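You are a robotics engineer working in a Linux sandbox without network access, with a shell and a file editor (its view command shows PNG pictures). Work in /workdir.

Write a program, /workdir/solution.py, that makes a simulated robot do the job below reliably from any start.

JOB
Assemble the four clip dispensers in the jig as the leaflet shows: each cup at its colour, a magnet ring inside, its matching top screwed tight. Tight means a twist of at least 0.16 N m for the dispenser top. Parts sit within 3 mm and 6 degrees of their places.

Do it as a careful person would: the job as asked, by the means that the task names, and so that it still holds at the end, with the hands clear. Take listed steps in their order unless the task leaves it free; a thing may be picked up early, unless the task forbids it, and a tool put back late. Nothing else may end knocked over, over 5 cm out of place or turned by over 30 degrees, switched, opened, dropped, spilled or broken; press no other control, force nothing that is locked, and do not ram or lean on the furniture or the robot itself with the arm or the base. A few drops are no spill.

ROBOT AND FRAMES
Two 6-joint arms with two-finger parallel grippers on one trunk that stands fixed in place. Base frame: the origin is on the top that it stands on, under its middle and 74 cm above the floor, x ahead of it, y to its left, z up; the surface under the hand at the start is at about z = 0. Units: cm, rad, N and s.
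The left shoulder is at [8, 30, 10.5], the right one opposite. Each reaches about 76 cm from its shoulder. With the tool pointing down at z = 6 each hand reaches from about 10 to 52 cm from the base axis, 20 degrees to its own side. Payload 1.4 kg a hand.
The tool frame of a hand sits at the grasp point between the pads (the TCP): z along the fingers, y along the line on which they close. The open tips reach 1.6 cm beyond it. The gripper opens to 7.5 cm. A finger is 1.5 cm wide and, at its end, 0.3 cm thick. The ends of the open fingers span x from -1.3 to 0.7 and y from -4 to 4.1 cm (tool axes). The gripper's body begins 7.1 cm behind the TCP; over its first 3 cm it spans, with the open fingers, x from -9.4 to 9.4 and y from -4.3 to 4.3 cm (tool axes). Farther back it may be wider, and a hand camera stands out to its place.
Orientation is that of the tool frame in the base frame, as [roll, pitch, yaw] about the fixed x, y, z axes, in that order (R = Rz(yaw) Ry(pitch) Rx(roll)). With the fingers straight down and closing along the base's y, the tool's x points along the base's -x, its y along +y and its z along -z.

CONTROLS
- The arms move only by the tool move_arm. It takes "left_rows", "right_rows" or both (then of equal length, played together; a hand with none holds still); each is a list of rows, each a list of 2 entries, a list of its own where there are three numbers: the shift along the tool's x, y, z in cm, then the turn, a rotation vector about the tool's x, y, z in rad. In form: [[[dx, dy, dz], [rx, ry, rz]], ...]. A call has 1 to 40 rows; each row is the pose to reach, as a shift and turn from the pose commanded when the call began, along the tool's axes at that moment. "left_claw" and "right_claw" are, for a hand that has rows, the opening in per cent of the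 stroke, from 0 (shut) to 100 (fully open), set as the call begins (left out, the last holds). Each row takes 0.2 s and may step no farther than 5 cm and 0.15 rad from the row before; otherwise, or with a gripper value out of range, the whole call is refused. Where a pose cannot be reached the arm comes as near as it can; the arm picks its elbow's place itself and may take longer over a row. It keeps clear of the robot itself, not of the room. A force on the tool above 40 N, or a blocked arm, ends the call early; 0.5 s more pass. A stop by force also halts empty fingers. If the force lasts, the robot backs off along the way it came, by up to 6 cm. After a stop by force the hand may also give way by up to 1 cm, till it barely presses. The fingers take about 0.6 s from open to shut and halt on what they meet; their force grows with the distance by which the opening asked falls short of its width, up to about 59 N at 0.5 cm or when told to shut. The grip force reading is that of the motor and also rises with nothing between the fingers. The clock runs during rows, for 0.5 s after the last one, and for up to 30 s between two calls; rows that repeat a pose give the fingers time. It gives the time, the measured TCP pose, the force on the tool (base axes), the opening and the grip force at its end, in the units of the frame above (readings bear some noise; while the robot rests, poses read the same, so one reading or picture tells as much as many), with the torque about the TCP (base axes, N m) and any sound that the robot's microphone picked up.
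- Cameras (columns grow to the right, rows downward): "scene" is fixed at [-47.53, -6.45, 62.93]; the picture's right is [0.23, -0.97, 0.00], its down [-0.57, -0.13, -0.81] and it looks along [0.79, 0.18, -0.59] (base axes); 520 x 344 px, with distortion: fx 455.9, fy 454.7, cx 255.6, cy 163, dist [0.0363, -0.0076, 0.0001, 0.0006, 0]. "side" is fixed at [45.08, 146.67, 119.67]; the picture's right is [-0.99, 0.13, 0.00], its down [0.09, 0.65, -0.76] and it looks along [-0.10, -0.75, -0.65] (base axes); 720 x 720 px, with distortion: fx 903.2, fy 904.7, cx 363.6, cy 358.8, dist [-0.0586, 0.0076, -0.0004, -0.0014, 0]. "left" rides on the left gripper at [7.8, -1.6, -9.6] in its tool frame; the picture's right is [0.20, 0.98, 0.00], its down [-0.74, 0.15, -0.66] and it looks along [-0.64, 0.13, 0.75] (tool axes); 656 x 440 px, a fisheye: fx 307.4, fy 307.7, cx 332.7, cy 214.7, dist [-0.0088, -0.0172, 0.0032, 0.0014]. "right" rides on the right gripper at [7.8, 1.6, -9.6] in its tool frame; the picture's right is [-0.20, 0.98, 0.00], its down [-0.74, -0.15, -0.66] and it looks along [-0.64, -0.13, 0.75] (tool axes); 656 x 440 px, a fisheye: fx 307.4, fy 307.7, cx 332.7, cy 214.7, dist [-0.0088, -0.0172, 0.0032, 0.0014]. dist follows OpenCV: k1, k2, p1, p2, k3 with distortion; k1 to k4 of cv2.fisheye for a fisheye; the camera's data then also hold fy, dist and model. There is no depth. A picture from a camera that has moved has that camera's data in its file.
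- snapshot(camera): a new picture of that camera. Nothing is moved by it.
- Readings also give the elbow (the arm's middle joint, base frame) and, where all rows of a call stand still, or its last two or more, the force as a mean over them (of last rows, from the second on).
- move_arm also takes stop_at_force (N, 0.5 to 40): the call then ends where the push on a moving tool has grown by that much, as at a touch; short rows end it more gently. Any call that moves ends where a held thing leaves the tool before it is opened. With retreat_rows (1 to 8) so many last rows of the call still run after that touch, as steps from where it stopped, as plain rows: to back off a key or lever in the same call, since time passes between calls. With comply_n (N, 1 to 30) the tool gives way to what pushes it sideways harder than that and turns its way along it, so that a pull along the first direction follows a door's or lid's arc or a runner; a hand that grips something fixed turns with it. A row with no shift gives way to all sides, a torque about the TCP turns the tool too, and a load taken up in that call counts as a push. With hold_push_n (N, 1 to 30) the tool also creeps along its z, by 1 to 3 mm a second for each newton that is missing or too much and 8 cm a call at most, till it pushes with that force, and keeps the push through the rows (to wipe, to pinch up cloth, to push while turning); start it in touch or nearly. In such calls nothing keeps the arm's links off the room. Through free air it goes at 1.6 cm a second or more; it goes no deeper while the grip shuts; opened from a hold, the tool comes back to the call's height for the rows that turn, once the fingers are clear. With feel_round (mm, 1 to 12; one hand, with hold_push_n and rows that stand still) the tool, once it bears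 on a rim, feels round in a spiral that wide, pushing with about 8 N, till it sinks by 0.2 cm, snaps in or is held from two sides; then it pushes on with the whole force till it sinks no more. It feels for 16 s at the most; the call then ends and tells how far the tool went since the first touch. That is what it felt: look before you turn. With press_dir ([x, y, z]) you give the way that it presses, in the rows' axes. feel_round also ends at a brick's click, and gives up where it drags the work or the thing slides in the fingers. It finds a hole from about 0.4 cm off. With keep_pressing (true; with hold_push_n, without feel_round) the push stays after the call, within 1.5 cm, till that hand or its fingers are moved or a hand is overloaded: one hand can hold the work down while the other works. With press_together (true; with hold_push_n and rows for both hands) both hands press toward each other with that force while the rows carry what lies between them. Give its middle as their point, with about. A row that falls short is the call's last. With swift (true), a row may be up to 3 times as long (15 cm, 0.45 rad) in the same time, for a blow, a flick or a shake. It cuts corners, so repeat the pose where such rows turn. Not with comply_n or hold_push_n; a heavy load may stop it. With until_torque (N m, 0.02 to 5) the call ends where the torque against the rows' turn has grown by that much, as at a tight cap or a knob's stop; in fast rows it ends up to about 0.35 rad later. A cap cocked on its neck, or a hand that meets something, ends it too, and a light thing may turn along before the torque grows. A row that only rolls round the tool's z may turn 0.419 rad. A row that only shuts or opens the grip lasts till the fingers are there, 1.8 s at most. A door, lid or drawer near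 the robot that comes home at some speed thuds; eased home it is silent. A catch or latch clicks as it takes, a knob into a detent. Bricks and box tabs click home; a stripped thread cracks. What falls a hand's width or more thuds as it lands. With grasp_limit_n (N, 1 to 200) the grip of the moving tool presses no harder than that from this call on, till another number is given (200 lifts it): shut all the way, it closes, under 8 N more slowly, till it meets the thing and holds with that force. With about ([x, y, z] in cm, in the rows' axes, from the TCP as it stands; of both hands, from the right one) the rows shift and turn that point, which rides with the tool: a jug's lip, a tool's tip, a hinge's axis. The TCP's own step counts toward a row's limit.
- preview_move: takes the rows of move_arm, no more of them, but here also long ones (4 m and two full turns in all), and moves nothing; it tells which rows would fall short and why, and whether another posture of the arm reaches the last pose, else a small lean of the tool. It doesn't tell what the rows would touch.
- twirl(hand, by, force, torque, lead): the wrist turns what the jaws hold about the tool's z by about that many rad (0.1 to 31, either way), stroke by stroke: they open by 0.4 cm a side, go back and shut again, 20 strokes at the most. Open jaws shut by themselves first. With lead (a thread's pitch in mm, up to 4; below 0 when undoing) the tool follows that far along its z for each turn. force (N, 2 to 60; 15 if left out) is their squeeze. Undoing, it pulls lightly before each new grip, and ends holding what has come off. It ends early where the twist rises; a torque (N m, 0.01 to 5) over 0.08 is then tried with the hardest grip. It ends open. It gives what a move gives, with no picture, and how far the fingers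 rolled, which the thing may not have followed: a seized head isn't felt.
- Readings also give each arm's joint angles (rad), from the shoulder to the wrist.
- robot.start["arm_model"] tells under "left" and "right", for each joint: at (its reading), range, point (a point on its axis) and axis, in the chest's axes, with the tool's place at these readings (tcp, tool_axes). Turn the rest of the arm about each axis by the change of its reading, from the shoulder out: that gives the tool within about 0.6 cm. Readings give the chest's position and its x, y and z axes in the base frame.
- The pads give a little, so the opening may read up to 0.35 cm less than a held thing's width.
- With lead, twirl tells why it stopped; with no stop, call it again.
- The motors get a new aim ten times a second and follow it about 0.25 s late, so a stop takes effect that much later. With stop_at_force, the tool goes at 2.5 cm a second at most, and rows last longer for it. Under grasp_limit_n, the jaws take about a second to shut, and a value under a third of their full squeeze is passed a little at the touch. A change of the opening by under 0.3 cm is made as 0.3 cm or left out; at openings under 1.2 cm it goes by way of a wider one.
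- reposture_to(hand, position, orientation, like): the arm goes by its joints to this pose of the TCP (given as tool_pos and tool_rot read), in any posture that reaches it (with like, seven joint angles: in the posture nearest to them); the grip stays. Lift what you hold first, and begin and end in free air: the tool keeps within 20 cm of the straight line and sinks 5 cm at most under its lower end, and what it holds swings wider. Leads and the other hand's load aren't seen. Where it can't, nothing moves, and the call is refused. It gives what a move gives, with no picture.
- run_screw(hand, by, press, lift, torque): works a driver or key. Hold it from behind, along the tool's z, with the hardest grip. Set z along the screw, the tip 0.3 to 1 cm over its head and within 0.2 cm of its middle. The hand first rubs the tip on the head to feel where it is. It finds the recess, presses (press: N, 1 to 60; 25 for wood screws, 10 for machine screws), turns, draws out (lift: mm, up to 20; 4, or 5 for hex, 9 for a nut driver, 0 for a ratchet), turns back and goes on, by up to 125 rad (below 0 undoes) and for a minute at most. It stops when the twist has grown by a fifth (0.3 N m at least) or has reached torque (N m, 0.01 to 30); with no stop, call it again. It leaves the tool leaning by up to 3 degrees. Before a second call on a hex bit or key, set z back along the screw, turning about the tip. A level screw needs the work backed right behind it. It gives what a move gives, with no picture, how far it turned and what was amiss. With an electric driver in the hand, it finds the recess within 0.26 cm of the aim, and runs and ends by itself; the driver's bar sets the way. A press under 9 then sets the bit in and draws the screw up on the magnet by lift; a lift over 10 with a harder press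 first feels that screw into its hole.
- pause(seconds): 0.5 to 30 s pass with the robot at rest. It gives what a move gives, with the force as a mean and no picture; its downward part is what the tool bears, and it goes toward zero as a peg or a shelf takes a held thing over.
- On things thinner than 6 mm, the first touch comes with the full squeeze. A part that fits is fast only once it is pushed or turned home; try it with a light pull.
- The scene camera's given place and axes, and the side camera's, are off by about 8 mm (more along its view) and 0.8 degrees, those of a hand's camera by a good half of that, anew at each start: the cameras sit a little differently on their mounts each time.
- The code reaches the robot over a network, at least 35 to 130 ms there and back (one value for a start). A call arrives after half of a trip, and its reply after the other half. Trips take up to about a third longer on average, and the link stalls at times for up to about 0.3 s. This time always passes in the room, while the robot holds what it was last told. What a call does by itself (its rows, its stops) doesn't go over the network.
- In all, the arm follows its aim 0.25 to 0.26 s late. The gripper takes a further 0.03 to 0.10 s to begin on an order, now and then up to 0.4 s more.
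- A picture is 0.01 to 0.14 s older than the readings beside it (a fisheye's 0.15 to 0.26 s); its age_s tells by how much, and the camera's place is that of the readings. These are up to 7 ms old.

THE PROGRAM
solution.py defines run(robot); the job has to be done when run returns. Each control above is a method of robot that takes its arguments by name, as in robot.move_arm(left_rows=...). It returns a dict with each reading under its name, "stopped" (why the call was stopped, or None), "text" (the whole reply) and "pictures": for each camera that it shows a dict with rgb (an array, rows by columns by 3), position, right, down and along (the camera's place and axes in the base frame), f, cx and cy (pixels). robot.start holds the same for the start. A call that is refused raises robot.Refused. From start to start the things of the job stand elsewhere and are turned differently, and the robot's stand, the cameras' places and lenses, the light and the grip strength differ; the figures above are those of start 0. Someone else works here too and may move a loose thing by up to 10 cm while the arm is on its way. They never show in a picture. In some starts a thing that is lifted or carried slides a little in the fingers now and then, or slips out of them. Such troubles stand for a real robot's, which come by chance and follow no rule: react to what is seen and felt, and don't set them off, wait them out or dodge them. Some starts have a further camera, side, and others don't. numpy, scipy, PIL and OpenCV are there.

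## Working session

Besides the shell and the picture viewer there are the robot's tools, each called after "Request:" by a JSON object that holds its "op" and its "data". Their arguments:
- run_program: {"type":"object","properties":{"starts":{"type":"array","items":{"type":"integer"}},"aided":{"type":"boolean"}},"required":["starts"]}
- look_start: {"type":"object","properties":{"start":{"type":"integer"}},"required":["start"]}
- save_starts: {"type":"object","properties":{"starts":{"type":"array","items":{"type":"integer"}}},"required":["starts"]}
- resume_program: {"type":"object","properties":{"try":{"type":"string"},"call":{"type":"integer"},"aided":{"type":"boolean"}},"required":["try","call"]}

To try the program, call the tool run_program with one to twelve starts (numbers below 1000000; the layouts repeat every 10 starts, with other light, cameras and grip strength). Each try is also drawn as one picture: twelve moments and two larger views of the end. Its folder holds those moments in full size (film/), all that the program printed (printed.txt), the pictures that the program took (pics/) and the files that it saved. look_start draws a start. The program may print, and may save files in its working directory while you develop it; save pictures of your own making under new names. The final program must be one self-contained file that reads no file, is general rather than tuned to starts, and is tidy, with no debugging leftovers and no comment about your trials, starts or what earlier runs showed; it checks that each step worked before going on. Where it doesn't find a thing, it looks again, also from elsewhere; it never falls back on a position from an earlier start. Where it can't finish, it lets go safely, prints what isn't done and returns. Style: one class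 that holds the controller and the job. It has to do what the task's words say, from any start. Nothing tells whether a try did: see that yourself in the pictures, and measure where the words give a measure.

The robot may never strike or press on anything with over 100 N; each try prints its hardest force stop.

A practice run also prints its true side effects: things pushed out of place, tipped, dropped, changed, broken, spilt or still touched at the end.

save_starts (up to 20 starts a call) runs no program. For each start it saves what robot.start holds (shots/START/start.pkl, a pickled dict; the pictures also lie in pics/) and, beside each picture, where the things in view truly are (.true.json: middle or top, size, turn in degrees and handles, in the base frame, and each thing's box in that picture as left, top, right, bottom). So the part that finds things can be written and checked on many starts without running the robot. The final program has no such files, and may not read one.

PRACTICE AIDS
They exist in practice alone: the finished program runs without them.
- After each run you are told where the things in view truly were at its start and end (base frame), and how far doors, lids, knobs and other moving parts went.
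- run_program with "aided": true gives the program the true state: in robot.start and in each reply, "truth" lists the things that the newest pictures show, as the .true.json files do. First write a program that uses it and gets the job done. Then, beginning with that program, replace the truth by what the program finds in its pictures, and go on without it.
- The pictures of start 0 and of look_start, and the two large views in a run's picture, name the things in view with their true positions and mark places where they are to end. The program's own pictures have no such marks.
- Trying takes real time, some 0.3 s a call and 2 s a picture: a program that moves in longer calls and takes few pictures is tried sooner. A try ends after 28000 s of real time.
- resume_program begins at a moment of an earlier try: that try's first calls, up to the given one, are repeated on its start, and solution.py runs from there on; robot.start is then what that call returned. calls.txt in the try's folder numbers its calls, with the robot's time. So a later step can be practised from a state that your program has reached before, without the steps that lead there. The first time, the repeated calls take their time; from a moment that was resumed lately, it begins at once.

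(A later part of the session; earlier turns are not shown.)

```bash
cd /workdir && wc -l src/*.py && cat mk ed.py
```

```text
  567 src/a_head.py
  429 src/b_ctrl.py
  253 src/c_job.py
   40 src/dev.py
   29 src/exp1.py
   17 src/exp2.py
   11 src/exp3.py
   13 src/exp4.py
   24 src/exp5.py
   33 src/exp6.py
   22 src/exp7.py
 1438 total
#!/bin/bash
cd /workdir/src; cat a_head.py b_ctrl.py c_job.py dev.py $1.py > ../solution.py; python3 -m py_compile ../solution.py
def edit(f,*pairs):
    p='/workdir/src/'+f; s=open(p).read()
    for a,b in zip(pairs[::2],pairs[1::2]):
        if isinstance(a,tuple):
            i=s.index(a[0]); k=s.index(a[1],i) if a[1] else len(s); s=s[:i]+b+s[k:]
        else:
            assert s.count(a)==1,(s.count(a),a); s=s.replace(a,b)
    open(p,'w').write(s)
```

```bash
cd /workdir && cat src/a_head.py
```

```text
"""Assemble four clip dispensers in a jig: cups, then magnet rings, then screw tops.

The arms are soft and their readings are a few degrees off, so every grasp and every
insertion is steered by the hand's camera: outlines of the jig and of the parts are fitted
to each picture, which gives the true pose of the hand, of the target and of what is held.
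Lengths are in cm, angles in rad, poses are 4 x 4 matrices in the base frame.
"""
from itertools import product
from types import SimpleNamespace as Record

import cv2
import numpy as np
from numpy.linalg import inv, norm
from scipy.ndimage import map_coordinates
from scipy.optimize import least_squares
from scipy.spatial.distance import cdist
from scipy.spatial.transform import Rotation

UP = np.array([0.0, 0.0, 1.0])
COLOURS = ("red", "blue", "green", "yellow")

# The jig: x runs along the pockets, y toward the colour labels.
POCKETS = (13.5, 4.5, -4.5, -13.5)
PLATE_TOP, POCKET_FLOOR, POCKET_RIM = 0.8, 0.85, 2.0
LABEL_Y = 4.2

# The parts, each with its origin in the middle of its underside.
PARTS = [*product(["cup"], COLOURS), ("ring", "black"), *product(["top"], COLOURS)]
HEIGHT = {"cup": 5.8, "ring": 0.95, "top": 1.9}
SHOULDER_HEIGHT, MOUTH = 4.5, 5.75
RADIUS = {"cup": 2.27, "ring": 1.6, "top": 2.32}

# The leaflet's board, and its rows of four coloured drawings as (first spot, step).
BOARD_HALF, BOARD_LENGTH, BOARD_LEAN = 21.0, 30.5, np.radians(30)
BOARD_ROWS = (((9.25, 7.0), (2.82, 0.0)), ((-3.8, 9.0), (2.58, -0.56)),
              ((-3.85, 21.65), (2.6, -0.56)), ((-7.75, 13.3), (-2.85, 0.0)),
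              ((-17.3, 8.95), (2.62, -0.55)))

# The hand. A finger's corners are (x, thickness, z) in the tool frame.
STROKE = 7.5
FINGERTIP = (0.68, 0.125, 1.5)
FINGER = np.array([(0.65, 0, 1.55), (-0.6, 0, 1.55), (0.65, 0.25, 1.55), (-0.6, 0.25, 1.55),
                   (0.85, 0, 0), (-1.6, 0, 0), (0.85, 0.35, 0), (-1.6, 0.35, 0),
                   (0.85, 0, -1.8), (-2.6, 0, -1.8), (0.85, 0.65, -1.8), (-2.6, 0.65, -1.8),
                   (0.85, 0, -3.6), (-3.7, 0, -3.6), (0.85, 1.5, -3.6), (-3.7, 1.5, -3.6),
                   (0.85, 0, -5.5), (-5.0, 0, -5.5), (0.85, 2.35, -5.5), (-5.0, 2.35, -5.5),
                   (0.85, 0, -7.2), (-7.5, 0, -7.2), (0.85, 2.35, -7.2), (-7.5, 2.35, -7.2)])
BODY = np.array([(x, y, -8.8, 1.9) for x in (-7.6, -4.4, -1.2) for y in (-2.8, 0, 2.8)]
                + [(-4.4, 0, z, 3.5) for z in (-12, -16, -20, -24)] + [(3, 0, -11.5, 1.8)])

# The arm's six joints among its readings, and how far friction makes each trail its aim.
JOINTS = [0, 1, 3, 4, 5, 6]
SHOULDER, WRIST = 1, [3, 4, 5]
LAG = np.radians([[0.33, 0.3, 0.75, 0.65, 0.65, 0.6], [0.4, 0.3, 0.75, 0.6, 0.7, 0.65]])
LAG_PER_REACH = np.radians([[0, 0.032, 0.015, 0, 0, 0], [0, 0.02, 0, 0, 0, 0]])

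# A grasp puts the point of the pads at (x, z) of the tool against this height of the part.
PAD_POINT = {"cup": (-0.3, 0.0), "ring": (-0.05, 1.3), "top": (-0.15, 1.0)}
GRIP_HEIGHT = {"cup": 3.7, "ring": 0.65, "top": 1.05}
GRIP_FORCE = {"cup": 30, "ring": 40, "top": 40}

# Places to look from, as (position, yaw, tilt) for the left hand.
LOOKOUTS = (((31, 19, 17), -0.5, 0.12), ((40, 26, 14), -0.6, 0.12), ((21, 7, 15), -1.1, 0.1),
            ((42, 33, 16), 0.1, 0.3), ((20, 22, 16), -0.6, 0.1), ((28, 34, 16), 0.2, 0.1),
            ((54, 32, 14), 0, 0.5), ((13, 12, 14), -1.4, 0))

# Doubts: standard deviations of a pose's shift and turn, and of an edge's place in pixels.
EDGE_BIAS = 1.0
FIXED = np.full(6, 1e-5)
DRIFT = np.array([0.25, 0.25, 0.25, 0.01, 0.01, 0.01])
IN_HAND = np.array([0.4, 0.1, 0.4, 0.02, 0.15, 0.02])
LYING = {"cup": np.array([1, 1, 0.02, 1e-3, 1e-3, 0.5]),
         "ring": np.array([1, 1, 0.02, 1e-3, 1e-3, 1e-4]),
         "top": np.array([1, 1, 0.02, 1e-3, 1e-3, 1e-4])}


class Trouble(Exception):
    """A step did not work out."""


def altered(record, **changes):
    return Record(**{**vars(record), **changes})


# ---------------------------------------------------------------------------- geometry

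def pose(position=(0, 0, 0), turn=(0, 0, 0)):
    """The pose with this position and this rotation vector."""
    result = np.eye(4)
    result[:3, :3] = cv2.Rodrigues(np.asarray(turn, float))[0]
    result[:3, 3] = position
    return result


def frame_of(axes, position):
    left, _, right = np.linalg.svd(np.transpose(axes))
    result = pose(position)
    result[:3, :3] = left @ right
    return result


def upright(x, y, z, yaw=0.0):
    return pose((x, y, z), (0, 0, yaw))


def tool_pose(position, yaw, tilt=0.0):
    """Fingers down, camera behind them when facing yaw, fingers swung forward by tilt."""
    return upright(*position, yaw) @ pose(turn=(0, np.pi - tilt, 0))


def turn_of(rotation):
    """The rotation vector of a matrix that turns by less than half a turn."""
    axis = 0.5 * np.array([rotation[2, 1] - rotation[1, 2], rotation[0, 2] - rotation[2, 0],
                           rotation[1, 0] - rotation[0, 1]])
    size = norm(axis)
    return axis * np.arctan2(size, 0.5 * (np.trace(rotation[:3, :3]) - 1)) / max(size, 1e-12)


def difference(goal, start):
    """Shift and turn from start to goal, along the base's axes."""
    return np.r_[goal[:3, 3] - start[:3, 3], turn_of(goal[:3, :3] @ start[:3, :3].T)]


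def nudged(start, step):
    """The pose shifted by step[:3] and turned about its origin by step[3:], in base axes."""
    result = pose(turn=step[3:]) @ start
    result[:3, 3] = start[:3, 3] + step[:3]
    return result


def raised(start, height):
    return pose((0, 0, height)) @ start


def carried(frame, points):
    return np.asarray(points, float) @ frame[:3, :3].T + frame[:3, 3]


def yaw_of(frame):
    """The heading of a thing or of a tool, from its y axis."""
    return np.arctan2(-frame[0, 1], frame[1, 1])


def lean_of(frame):
    return np.arccos(np.clip(frame[2, 2], -1, 1))


def apart(one, other):
    return norm(one[:2, 3] - other[:2, 3])


def wrapped(angle, period=2 * np.pi):
    return (angle + period / 2) % period - period / 2


def backed(tool, distance):
    return tool @ pose((0, 0, -distance))


def eased(length, pace):
    """Shares of a way, a row each, that begin and end slowly and never step beyond pace."""
    count = int(1.3 * length / pace) + 4
    return (1 - np.cos(np.pi * np.arange(1, count + 1) / count)) / 2


def box_distance(points, low, high):
    beyond = np.maximum(np.subtract(low, points), np.subtract(points, high))
    return norm(np.maximum(beyond, 0), axis=1) + np.minimum(beyond.max(axis=1), 0)


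def post_distance(points, radius, height):
    flat = np.c_[norm(points[:, :2], axis=1), points[:, 2]]
    return box_distance(flat, (-radius, -height), (radius, height))


def part_distance(part, points):
    points = carried(inv(part.pose), points)
    radius, height = RADIUS[part.kind], HEIGHT[part.kind]
    if part.kind == "cup":
        return np.minimum(box_distance(points, (-radius, -radius, 0), (radius, radius, SHOULDER_HEIGHT)),
                          post_distance(points, 1.9, height))
    return post_distance(points, radius, height)


def jig_distance(jig, points):
    points = carried(inv(jig), points)
    walls = [box_distance(points, (x - 3.15, -3.15, -1), (x + 3.15, 3.15, POCKET_RIM)) for x in POCKETS]
    return np.min(walls + [box_distance(points, (-19.5, -3.8, -1), (19.5, 5.2, PLATE_TOP))], axis=0)


def board_distance(board, points):
    """The leaflet with its rear support, as a wedge."""
    x, y, z = carried(inv(board), points).T
    face = np.max([z * np.sin(BOARD_LEAN) - y * np.cos(BOARD_LEAN), -y, y - 19.5 + 0.13 * z,
                   z - BOARD_LENGTH * np.cos(BOARD_LEAN)], axis=0)
    return box_distance(np.c_[x, face], (-BOARD_HALF, -99), (BOARD_HALF, 0))


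def trunk_distance(points):
    """The camera pole on its foot, and the two arms' pedestals."""
    pole = points + np.outer(np.maximum(points[:, 2] - 10, 0), (0.3, 0, 0))
    pedestal = np.c_[points[:, 0] - 6, abs(points[:, 1]) - 30, points[:, 2]]
    return np.min([post_distance(points, 5, 5), post_distance(points, 3.5, 10),
                   post_distance(pole, 2.2, 99), post_distance(pedestal, 5, 14),
                   box_distance(pedestal, (-3.5, -10, -1), (3.5, 10, 1))], axis=0)


# ---------------------------------------------------------------------------- outlines

def circle(radius, count):
    angles = np.arange(count) * 2 * np.pi / count
    normals = np.c_[np.cos(angles), np.sin(angles), np.zeros(count)]
    return radius * normals, normals


def segment(start, end, count):
    """Points on a straight edge that has the solid on its left."""
    points = np.c_[np.linspace(start, end, count), np.zeros(count)]
    normal = np.cross(points[-1] - points[0], UP)
    return points, np.tile(normal / norm(normal), (count, 1))


def rectangle(x0, x1, y0, y1, along, across, corner=0.25):
    sides = (segment((x0 + corner, y0), (x1 - corner, y0), along),
             segment((x1, y0 + corner), (x1, y1 - corner), across),
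             segment((x1 - corner, y1), (x0 + corner, y1), along),
             segment((x0, y1 - corner), (x0, y0 + corner), across))
    return tuple(np.vstack(part) for part in zip(*sides))


def prism(shape, low, high, tint, hole=False, faint_top=False):
    """Both rims of an upright prism, as samples for the edge search.

    The upper rim may be faint: its samples then help the fit, but are not missed.
    """
    points, normals = shape
    count = len(points)
    return Record(points=np.vstack([points + low * UP, points + high * UP]),
                  normals=np.vstack([normals, normals]) * (-1 if hole else 1),
                  face=np.repeat([-1.0, 1.0], count), tint=np.full(2 * count, tint, object),
                  sure=np.repeat([True, not faint_top], count))


def joined(prisms):
    return Record(**{key: np.concatenate([getattr(part, key) for part in prisms]) for key in vars(prisms[0])})


def portion(outline, chosen):
    return Record(**{key: values[chosen] for key, values in vars(outline).items()})


def neck_outline(tint):
    return joined([prism(circle(1.87, 36), 5.25, 5.75, tint), prism(circle(1.62, 24), 5.38, 5.7, tint, hole=True)])


def part_outline(kind, tint):
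    if kind == "cup":
        foot = rectangle(-2.25, 2.25, -2.25, 2.25, 16, 16, 0.35)
        return joined([prism(foot, 0.06, 1.25, tint, faint_top=True), neck_outline(tint)])
    if kind == "ring":
        return joined([prism(circle(1.6, 36), 0.06, 0.85, tint),
                       prism(circle(0.97, 18), 0.0, 0.9, tint, hole=True)])
    return joined([prism(circle(2.29, 44), 0.0, 1.8, tint),
                   prism(circle(0.98, 18), 1.66, 1.77, tint, hole=True)])


def new_part(kind, tint, frame):
    return Record(kind=kind, tint=tint, pose=frame, outline=part_outline(kind, tint),
                  doubt=LYING[kind], seen=True)


def open_for(part):
    return 2 * RADIUS[part.kind] + 1.8


def jig_outline(order):
    prisms = []
    for x, colour in zip(POCKETS, order):
        prisms += [prism(rectangle(x - 2.2, x + 2.2, LABEL_Y - 0.7, LABEL_Y + 0.7, 12, 4), 0.87, 0.87, colour),
                   prism(segment((x - 2.8, -3.13), (x + 2.8, -3.13), 10), 1.95, 1.95, "wood")]
    edges = [segment((19.2, 5.16), (-19.2, 5.16), 60), segment((19.49, -3.4), (19.49, 4.9), 16),
             segment((-19.49, 4.9), (-19.49, -3.4), 16)]
    edges += [segment((x - 0.6, -3.78), (x + 0.6, -3.78), 4) for x in (-18.4, -9, 0, 9, 18.4)]
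    return joined(prisms + [prism(edge, 0.0, PLATE_TOP, "wood") for edge in edges])


# ---------------------------------------------------------------------------- pictures

def project(picture, camera, points):
    """Pixels of points in a fisheye picture taken from this camera pose."""
    local = (np.asarray(points, float) - camera[:3, 3]) @ camera[:3, :3]
    off_axis = np.hypot(local[..., 0], local[..., 1]) + 1e-9
    angle = np.minimum(np.arctan2(off_axis, local[..., 2]), 1.4)
    scale = angle * np.polyval(np.r_[picture["dist"][::-1], 1], angle ** 2) / off_axis
    return np.stack([picture["cx"] + picture["f"] * scale * local[..., 0],
                     picture["cy"] + picture["fy"] * scale * local[..., 1]], axis=-1)


def sight_lines(picture, camera, pixels):
    flat = (np.asarray(pixels, float) - (picture["cx"], picture["cy"])) / (picture["f"], picture["fy"])
    radius = norm(flat, axis=-1, keepdims=True) + 1e-9
    angle = radius
    for _ in range(8):
        angle = radius / np.polyval(np.r_[picture["dist"][::-1], 1], angle ** 2)
    return np.concatenate([flat * np.sin(angle) / radius, np.cos(angle)], axis=-1) @ camera[:3, :3].T


def on_level(picture, camera, pixels, height):
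    lines = sight_lines(picture, camera, pixels)
    return camera[:3, 3] + lines * (height - camera[2, 3]) / np.minimum(lines[..., 2:], -1e-3)


def sampled(image, pixels, order=0, outside=0):
    return map_coordinates(image, [pixels[..., 1], pixels[..., 0]], order=order, cval=outside)


def tints_of(rgb):
    """For each tint a mask, and an image whose slope marks that tint's edges."""
    image = rgb.astype(np.float32)
    brightest = image.max(axis=2)
    plain = (brightest > 0.6 * np.percentile(brightest, 85)) & (image.min(axis=2) > 0.67 * brightest)
    image *= 150 / np.median(image[plain], axis=0)
    red, green, blue = image.transpose(2, 0, 1)
    smooth = cv2.GaussianBlur(image, (0, 0), 0.7) / 255
    hue, saturation, value = cv2.cvtColor(smooth, cv2.COLOR_RGB2HSV).transpose(2, 0, 1)
    vivid = saturation * value > 0.045
    masks = {"red": ((hue < 22) | (hue > 345)) & (saturation > 0.5) & vivid,
             "yellow": (hue > 44) & (hue < 70) & (saturation > 0.45) & vivid,
             "green": (hue > 85) & (hue < 165) & (saturation > 0.35) & vivid,
             "blue": (hue > 195) & (hue < 245) & (saturation > 0.33) & vivid,
             "wood": (hue > 22) & (hue < 46) & (saturation > 0.22) & (value > 0.1),
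             "black": (value < 0.29) & (saturation * value < 0.06)}
    slopes = {"red": red - green, "yellow": green - blue, "green": green - red,
              "blue": blue - red, "wood": red - blue, "black": -image.mean(axis=2)}
    return {tint: mask.astype(np.uint8) for tint, mask in masks.items()}, slopes


def finger_points(width):
    return [np.c_[FINGER[:, 0], side * (width / 2 + FINGER[:, 1]), FINGER[:, 2]] for side in (-1, 1)]


def covered(mask, picture, camera, solids):
    """The mask with these convex solids painted into it."""
    painted = np.zeros_like(mask)
    for solid in solids:
        corners = project(picture, camera, solid).round().astype(np.int32)
        cv2.fillConvexPoly(painted, cv2.convexHull(corners), 1)
    return mask | cv2.dilate(painted, np.ones((5, 5), np.uint8))


def hidden_mask(picture, mount, width):
    """Where the hand's own fingers and body, or the edge of the lens, hide the view."""
    rows, columns = picture["rgb"].shape[:2]
    mask = np.ones((rows, columns), np.uint8)
    cv2.circle(mask, (round(picture["cx"]), round(picture["cy"])), columns // 2 - 8, 0, -1)
    mask[:3] = mask[-3:] = 1
    solids = [finger[k:k + 8] for finger in finger_points(width) for k in range(0, len(FINGER) - 4, 4)]
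    solids += [[(x, y + dy, z) for x in (0.8, -7) for dy in (0, 2) for z in (-6.1, -10)]
               for y in range(-6, 6, 2)]
    return covered(mask, picture, mount, solids)


def find_edges(view, camera, frame, outline, reach):
    """Search across an outline's silhouette, up to reach pixels, for the picture's edges."""
    toward = (inv(frame) @ camera)[:3, 3] - outline.points
    on_silhouette = ((toward * outline.normals).sum(axis=1) > 0) != (toward[:, 2] * outline.face > 0)
    points, normals, face, tint, sure = (part[on_silhouette] for part in vars(outline).values())
    pixels, ahead, beyond = (project(view.picture, camera, carried(frame, points + 0.01 * step))
                             for step in (0, np.cross(UP, normals), normals + face[:, None] * UP))
    along = (ahead - pixels) / (norm(ahead - pixels, axis=1, keepdims=True) + 1e-12)
    across = along[:, ::-1] * (1, -1)
    across *= np.sign(((beyond - pixels) * across).sum(axis=1, keepdims=True))
    seen = sampled(view.hidden, pixels, outside=1) == 0
    points, pixels, along, across, tint = (part[seen] for part in (points, pixels, along, across, tint))
    steps = np.arange(-reach - 1.5, reach + 1.6, 0.5)
    offsets, found = np.zeros(len(points)), np.zeros(len(points), bool)
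    for name in set(tint):
        chosen = tint == name
        line = pixels[chosen, None] + across[chosen, None] * steps[:, None]
        strip = line + np.array([-1, 0, 1])[:, None, None, None] * along[chosen, None]
        tinted, light = (sampled(view.slopes[key], strip, 1).mean(axis=0) for key in (name, "black"))
        drop = tinted[:, :-4] - tinted[:, 4:] + 0.5 * abs(light[:, :-4] - light[:, 4:])
        before, here, after = drop[:, :-2], drop[:, 1:-1], drop[:, 2:]
        inner = sampled(view.masks[name], line)
        usable = ((here >= before) & (here > after) & (here > 11)
                  & (inner[:, :-6] | inner[:, 1:-5] > 0)
                  & (sampled(view.hidden, line[:, 3:-3], outside=1) == 0))
        merit = usable * here * (1 - 0.5 * (steps[3:-3] / (reach + 0.5)) ** 2)
        best = np.arange(len(line)), merit.argmax(axis=1)
        bend = np.minimum(before[best] - 2 * here[best] + after[best], -1e-6)
        offsets[chosen] = steps[3:-3][best[1]] + np.clip(0.25 * (before[best] - after[best]) / bend, -0.5, 0.5)
        found[chosen] = usable[best]
    return Record(points=points[found], pixels=(pixels + across * offsets[:, None])[found],
                  across=across[found], sure=sure[seen][found], visible=sure[seen].sum(),
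                  share=sure[seen].sum() / max(1, sure.sum()))


def fit_outlines(view, bodies, camera_doubt, reaches):
    """Move the view's camera and the bodies, each within its doubt, till the outlines fit.

    A doubt holds six standard deviations (shift and turn, base axes); the camera turns about
    the TCP. Blur may bloat or shrink each outline as a whole, which is left out of the fit.
    Sets each body's pose, its number of fitting edge samples and their share.
    """
    priors = [view.tool] + [body.pose for body in bodies]
    poses = list(priors)
    stiffness = np.concatenate([camera_doubt] + [body.doubt for body in bodies]) ** -2.0
    for reach in reaches:
        edges = [find_edges(view, poses[0] @ view.mount, frame, body.outline, reach)
                 for body, frame in zip(bodies, poses[1:])]
        for tolerance in (reach / 2, reach / 3, reach / 5):
            hessian = np.diag(stiffness)
            gradient = stiffness * np.concatenate([difference(*pair) for pair in zip(poses, priors)])
            for index, (body, edge) in enumerate(zip(bodies, edges), 1):
                points = carried(poses[index], edge.points)
                probes = points + np.vstack([np.zeros(3), 1e-3 * np.eye(3)])[:, None]
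                gaps = ((project(view.picture, poses[0] @ view.mount, probes) - edge.pixels)
                        * edge.across).sum(axis=-1)
                slope = (gaps[1:] - gaps[0]).T / 1e-3
                jacobian = np.hstack([-slope, -np.cross(points - poses[0][:3, 3], slope),
                                      slope, np.cross(points - poses[index][:3, 3], slope)])
                weights = 1 / (tolerance ** 2 + gaps[0] ** 2)
                unknowns = np.r_[0:6, 6 * index:6 * index + 6]
                bloat = weights @ jacobian / (weights.sum() + EDGE_BIAS ** -2)
                weighted = weights[:, None] * (jacobian - bloat)
                hessian[np.ix_(unknowns, unknowns)] += weighted.T @ jacobian
                gradient[unknowns] += weighted.T @ gaps[0]
                body.hits = int((edge.sure & (abs(gaps[0]) < 1.0)).sum())
                body.match, body.share = body.hits / max(edge.visible, 1), edge.share
            steps = -np.linalg.solve(hessian, gradient).reshape(-1, 6)
            poses = [nudged(*pair) for pair in zip(poses, steps)]
    for body, frame in zip(bodies, poses[1:]):
        body.pose = frame
    return poses[0]


def find_fingertips(pictures):
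    """The pixels of both open fingertips, which stay dark while the background changes."""
    image = np.max([picture["rgb"][..., 0] for picture in pictures], axis=0).astype(np.float32)
    dark = (image < 0.45 * np.percentile(image, 80)).astype(np.uint8)
    labels = cv2.connectedComponents(cv2.morphologyEx(dark, cv2.MORPH_OPEN, np.ones((3, 3))))[1]
    middle = image.shape[1] // 2
    rows, columns = np.nonzero(labels == np.bincount(labels[-30:, middle - 60:middle + 60].ravel())[1:].argmax() + 1)
    tips = []
    for side in (-1, 1):
        finger = abs(columns - middle - side * 90) < 70
        row = rows[finger].min()
        column = round(columns[finger & (rows < row + 3)].mean())
        patch = image[row - 8:row + 9, column - 8:column + 9]
        limit = (np.median(patch[:5]) + np.percentile(patch[-5:], 15)) / 2
        fine = (cv2.resize(patch, None, fx=8, fy=8, interpolation=cv2.INTER_CUBIC) < limit).astype(np.uint8)
        parts = cv2.connectedComponents(fine)[1]
        v, u = np.nonzero(parts == np.bincount(parts[-8:].ravel())[1:].argmax() + 1)
        tips.append((column - 8.5 + (u[v < v.min() + 24].mean() + 0.5) / 8, row - 8.5 + (v.min() + 0.5) / 8))
    return np.array(tips)


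def find_labels(view):
    """The jig's four labels in the picture, as (colour, pixel), in the order of its pockets."""
    camera = view.tool @ view.mount
    labels = []
    for colour in COLOURS:
        count, parts, stats, centres = cv2.connectedComponentsWithStats(view.masks[colour] & (1 - view.hidden))
        options = []
        for index in np.nonzero(stats[1:, cv2.CC_STAT_AREA] > 80)[0] + 1:
            blob = (parts == index).astype(np.uint8)
            border = cv2.dilate(blob, np.ones((7, 7))) > cv2.dilate(blob, np.ones((5, 5)))
            flat = on_level(view.picture, camera, np.argwhere(blob)[:, ::-1], PLATE_TOP)
            short, long = sorted(cv2.minAreaRect(flat[:, :2].astype(np.float32))[1])
            if view.masks["wood"][border].mean() > 0.6 and 0.8 < short < 2.5 and 3 < long < 6.5:
                options.append((abs(long - 4.4) + abs(short - 1.4), colour, centres[index]))
        if not options:
            return None
        labels.append(min(options, key=lambda option: option[0])[1:])
    places = on_level(view.picture, camera, [pixel for _, pixel in labels], PLATE_TOP)
    axis = np.linalg.svd(places - places.mean(axis=0))[2][0]
    beside = [project(view.picture, camera, places + side * 4 * np.cross(UP, axis)) for side in (-1, 1)]
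    wood = [sampled(view.masks["wood"], pixels).sum() for pixels in beside]
    along = places @ axis * (1 if wood[0] > wood[1] else -1)
    if wood[0] == wood[1] or abs(np.diff(np.sort(along)) - 9).max() > 2.5:
        return None
    return [labels[index] for index in np.argsort(-along)]


def candidates(view, kind, tint, centre, span):
    """Places within span of centre where a level cut through the picture looks like the part."""
    cell = 0.15
    axis = np.arange(-span - 3, span + 3, cell)
    x, y = np.meshgrid(centre[0] + axis, centre[1] + axis)
    distance = np.hypot(*np.mgrid[-21:22, -21:22]) * cell
    cuts = {"cup": ((5.5, 1.62, 1.9, 0.8), (5.5, 2.3, 2.7, -0.35), (5.5, 0, 1.2, -0.15), (1.1, 1.3, 2.2, 0.45)),
            "ring": ((0.8, 1.1, 1.5, 1.1), (0.8, 2.0, 2.4, -0.8), (0.5, 0, 0.6, -0.3)),
            "top": ((1.75, 1.2, 2.1, 1.1), (1.75, 2.7, 3.1, -0.6), (1.75, 0, 0.7, -0.4))}[kind]
    camera = view.tool @ view.mount
    score = np.zeros(x.shape, np.float32)
    for height, inner, outer, weight in cuts:
        pixels = project(view.picture, camera, np.dstack([x, y, np.full_like(x, height)]))
        seen = sampled(1 - view.hidden, pixels).astype(np.float32)
        band = ((distance >= inner) & (distance <= outer)).astype(np.float32)
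        band /= band.sum()
        score += (weight * cv2.filter2D(seen * sampled(view.masks[tint], pixels), -1, band)
                  / np.maximum(cv2.filter2D(seen, -1, band), 0.6))
    peaks = (score == cv2.dilate(score, np.ones((15, 15)))) & (score > 0.45)
    ranked = np.argsort(-score[peaks])[:8]
    return np.c_[x[peaks], y[peaks]][ranked]


def find_board(views, jig):
    """The leaflet's pose from its coloured drawings: origin mid-bottom, y toward its back."""
    spots = np.array([[np.add(first, np.multiply(step, k)) for first, step in BOARD_ROWS] for k in range(4)])
    spots = np.dstack([spots[..., 0], spots[..., 1] * np.sin(BOARD_LEAN), spots[..., 1] * np.cos(BOARD_LEAN)])
    nearness = [[np.exp(-cv2.distanceTransform(1 - (view.masks[colour] & (1 - view.hidden)), cv2.DIST_L2, 3) / 6)
                 for colour in COLOURS] for view in views]
    best, score = carried(jig, (0, -13, 0)) * (1, 1, 0) + (0, 0, yaw_of(jig) + np.pi), 0.0
    for span, swing, count in ((20, 0.6, 20), (2, 0.08, 5)):
        shifts = np.mgrid[-count:count + 1, -count:count + 1, :1].reshape(3, -1).T * span / count
        trials = []
        for yaw in best[2] + np.linspace(-swing, swing, count + 1):
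            points = carried(upright(best[0], best[1], 0, yaw), spots) + shifts[:, None, None]
            total = 0
            for view, maps in zip(views, nearness):
                pixels = project(view.picture, view.tool @ view.mount, points)
                total = total + sum(sampled(maps[k], pixels[:, k]).sum(axis=1) for k in range(4))
            trials.append((total.max(), *(best[:2] + shifts[total.argmax(), :2]), yaw))
        score, *best = max(trials)
        best = np.array(best)
    return upright(best[0], best[1], 0, best[2]), score


# ---------------------------------------------------------------------------- kinematics

def chain(arm, angles, skew):
    """The tool's pose at these joint angles, and the frames of the links that carry the joints.

    skew displaces the last joint with the hand; it stands for all errors of the readings.
    """
    frame, links = np.eye(4), []
    for axis, point, angle in zip(arm.axes, arm.points, angles - arm.reference):
        links.append(frame @ skew if len(links) == 5 else frame)
        joint = pose(turn=axis * angle)
        joint[:3, 3] = point - joint[:3, :3] @ point
        frame = links[-1] @ joint
    return frame @ arm.tool, np.array(links)


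def forward(arm, angles, skew=np.eye(4)):
    return chain(arm, angles, skew)[0]


def jacobian_of(arm, angles, skew):
    tool, links = chain(arm, angles, skew)
    axes = np.einsum("jik,jk->ji", links[:, :3, :3], arm.axes)
    points = np.einsum("jik,jk->ji", links[:, :3, :3], arm.points) + links[:, :3, 3]
    return tool, np.vstack([np.cross(axes, tool[:3, 3] - points).T, axes.T])


def inverse(arm, goal, seed, skew=np.eye(4)):
    """Joint angles near the seed that put the tool at the goal, or None."""
    angles = np.array(seed, float)
    for _ in range(30):
        tool, jacobian = jacobian_of(arm, angles, skew)
        error = difference(goal, tool)
        if abs(error).max() < 1e-5:
            return angles
        step = np.linalg.lstsq(jacobian, error, rcond=None)[0]
        angles += step / max(1, abs(step).max() / 0.4)
    return None
```

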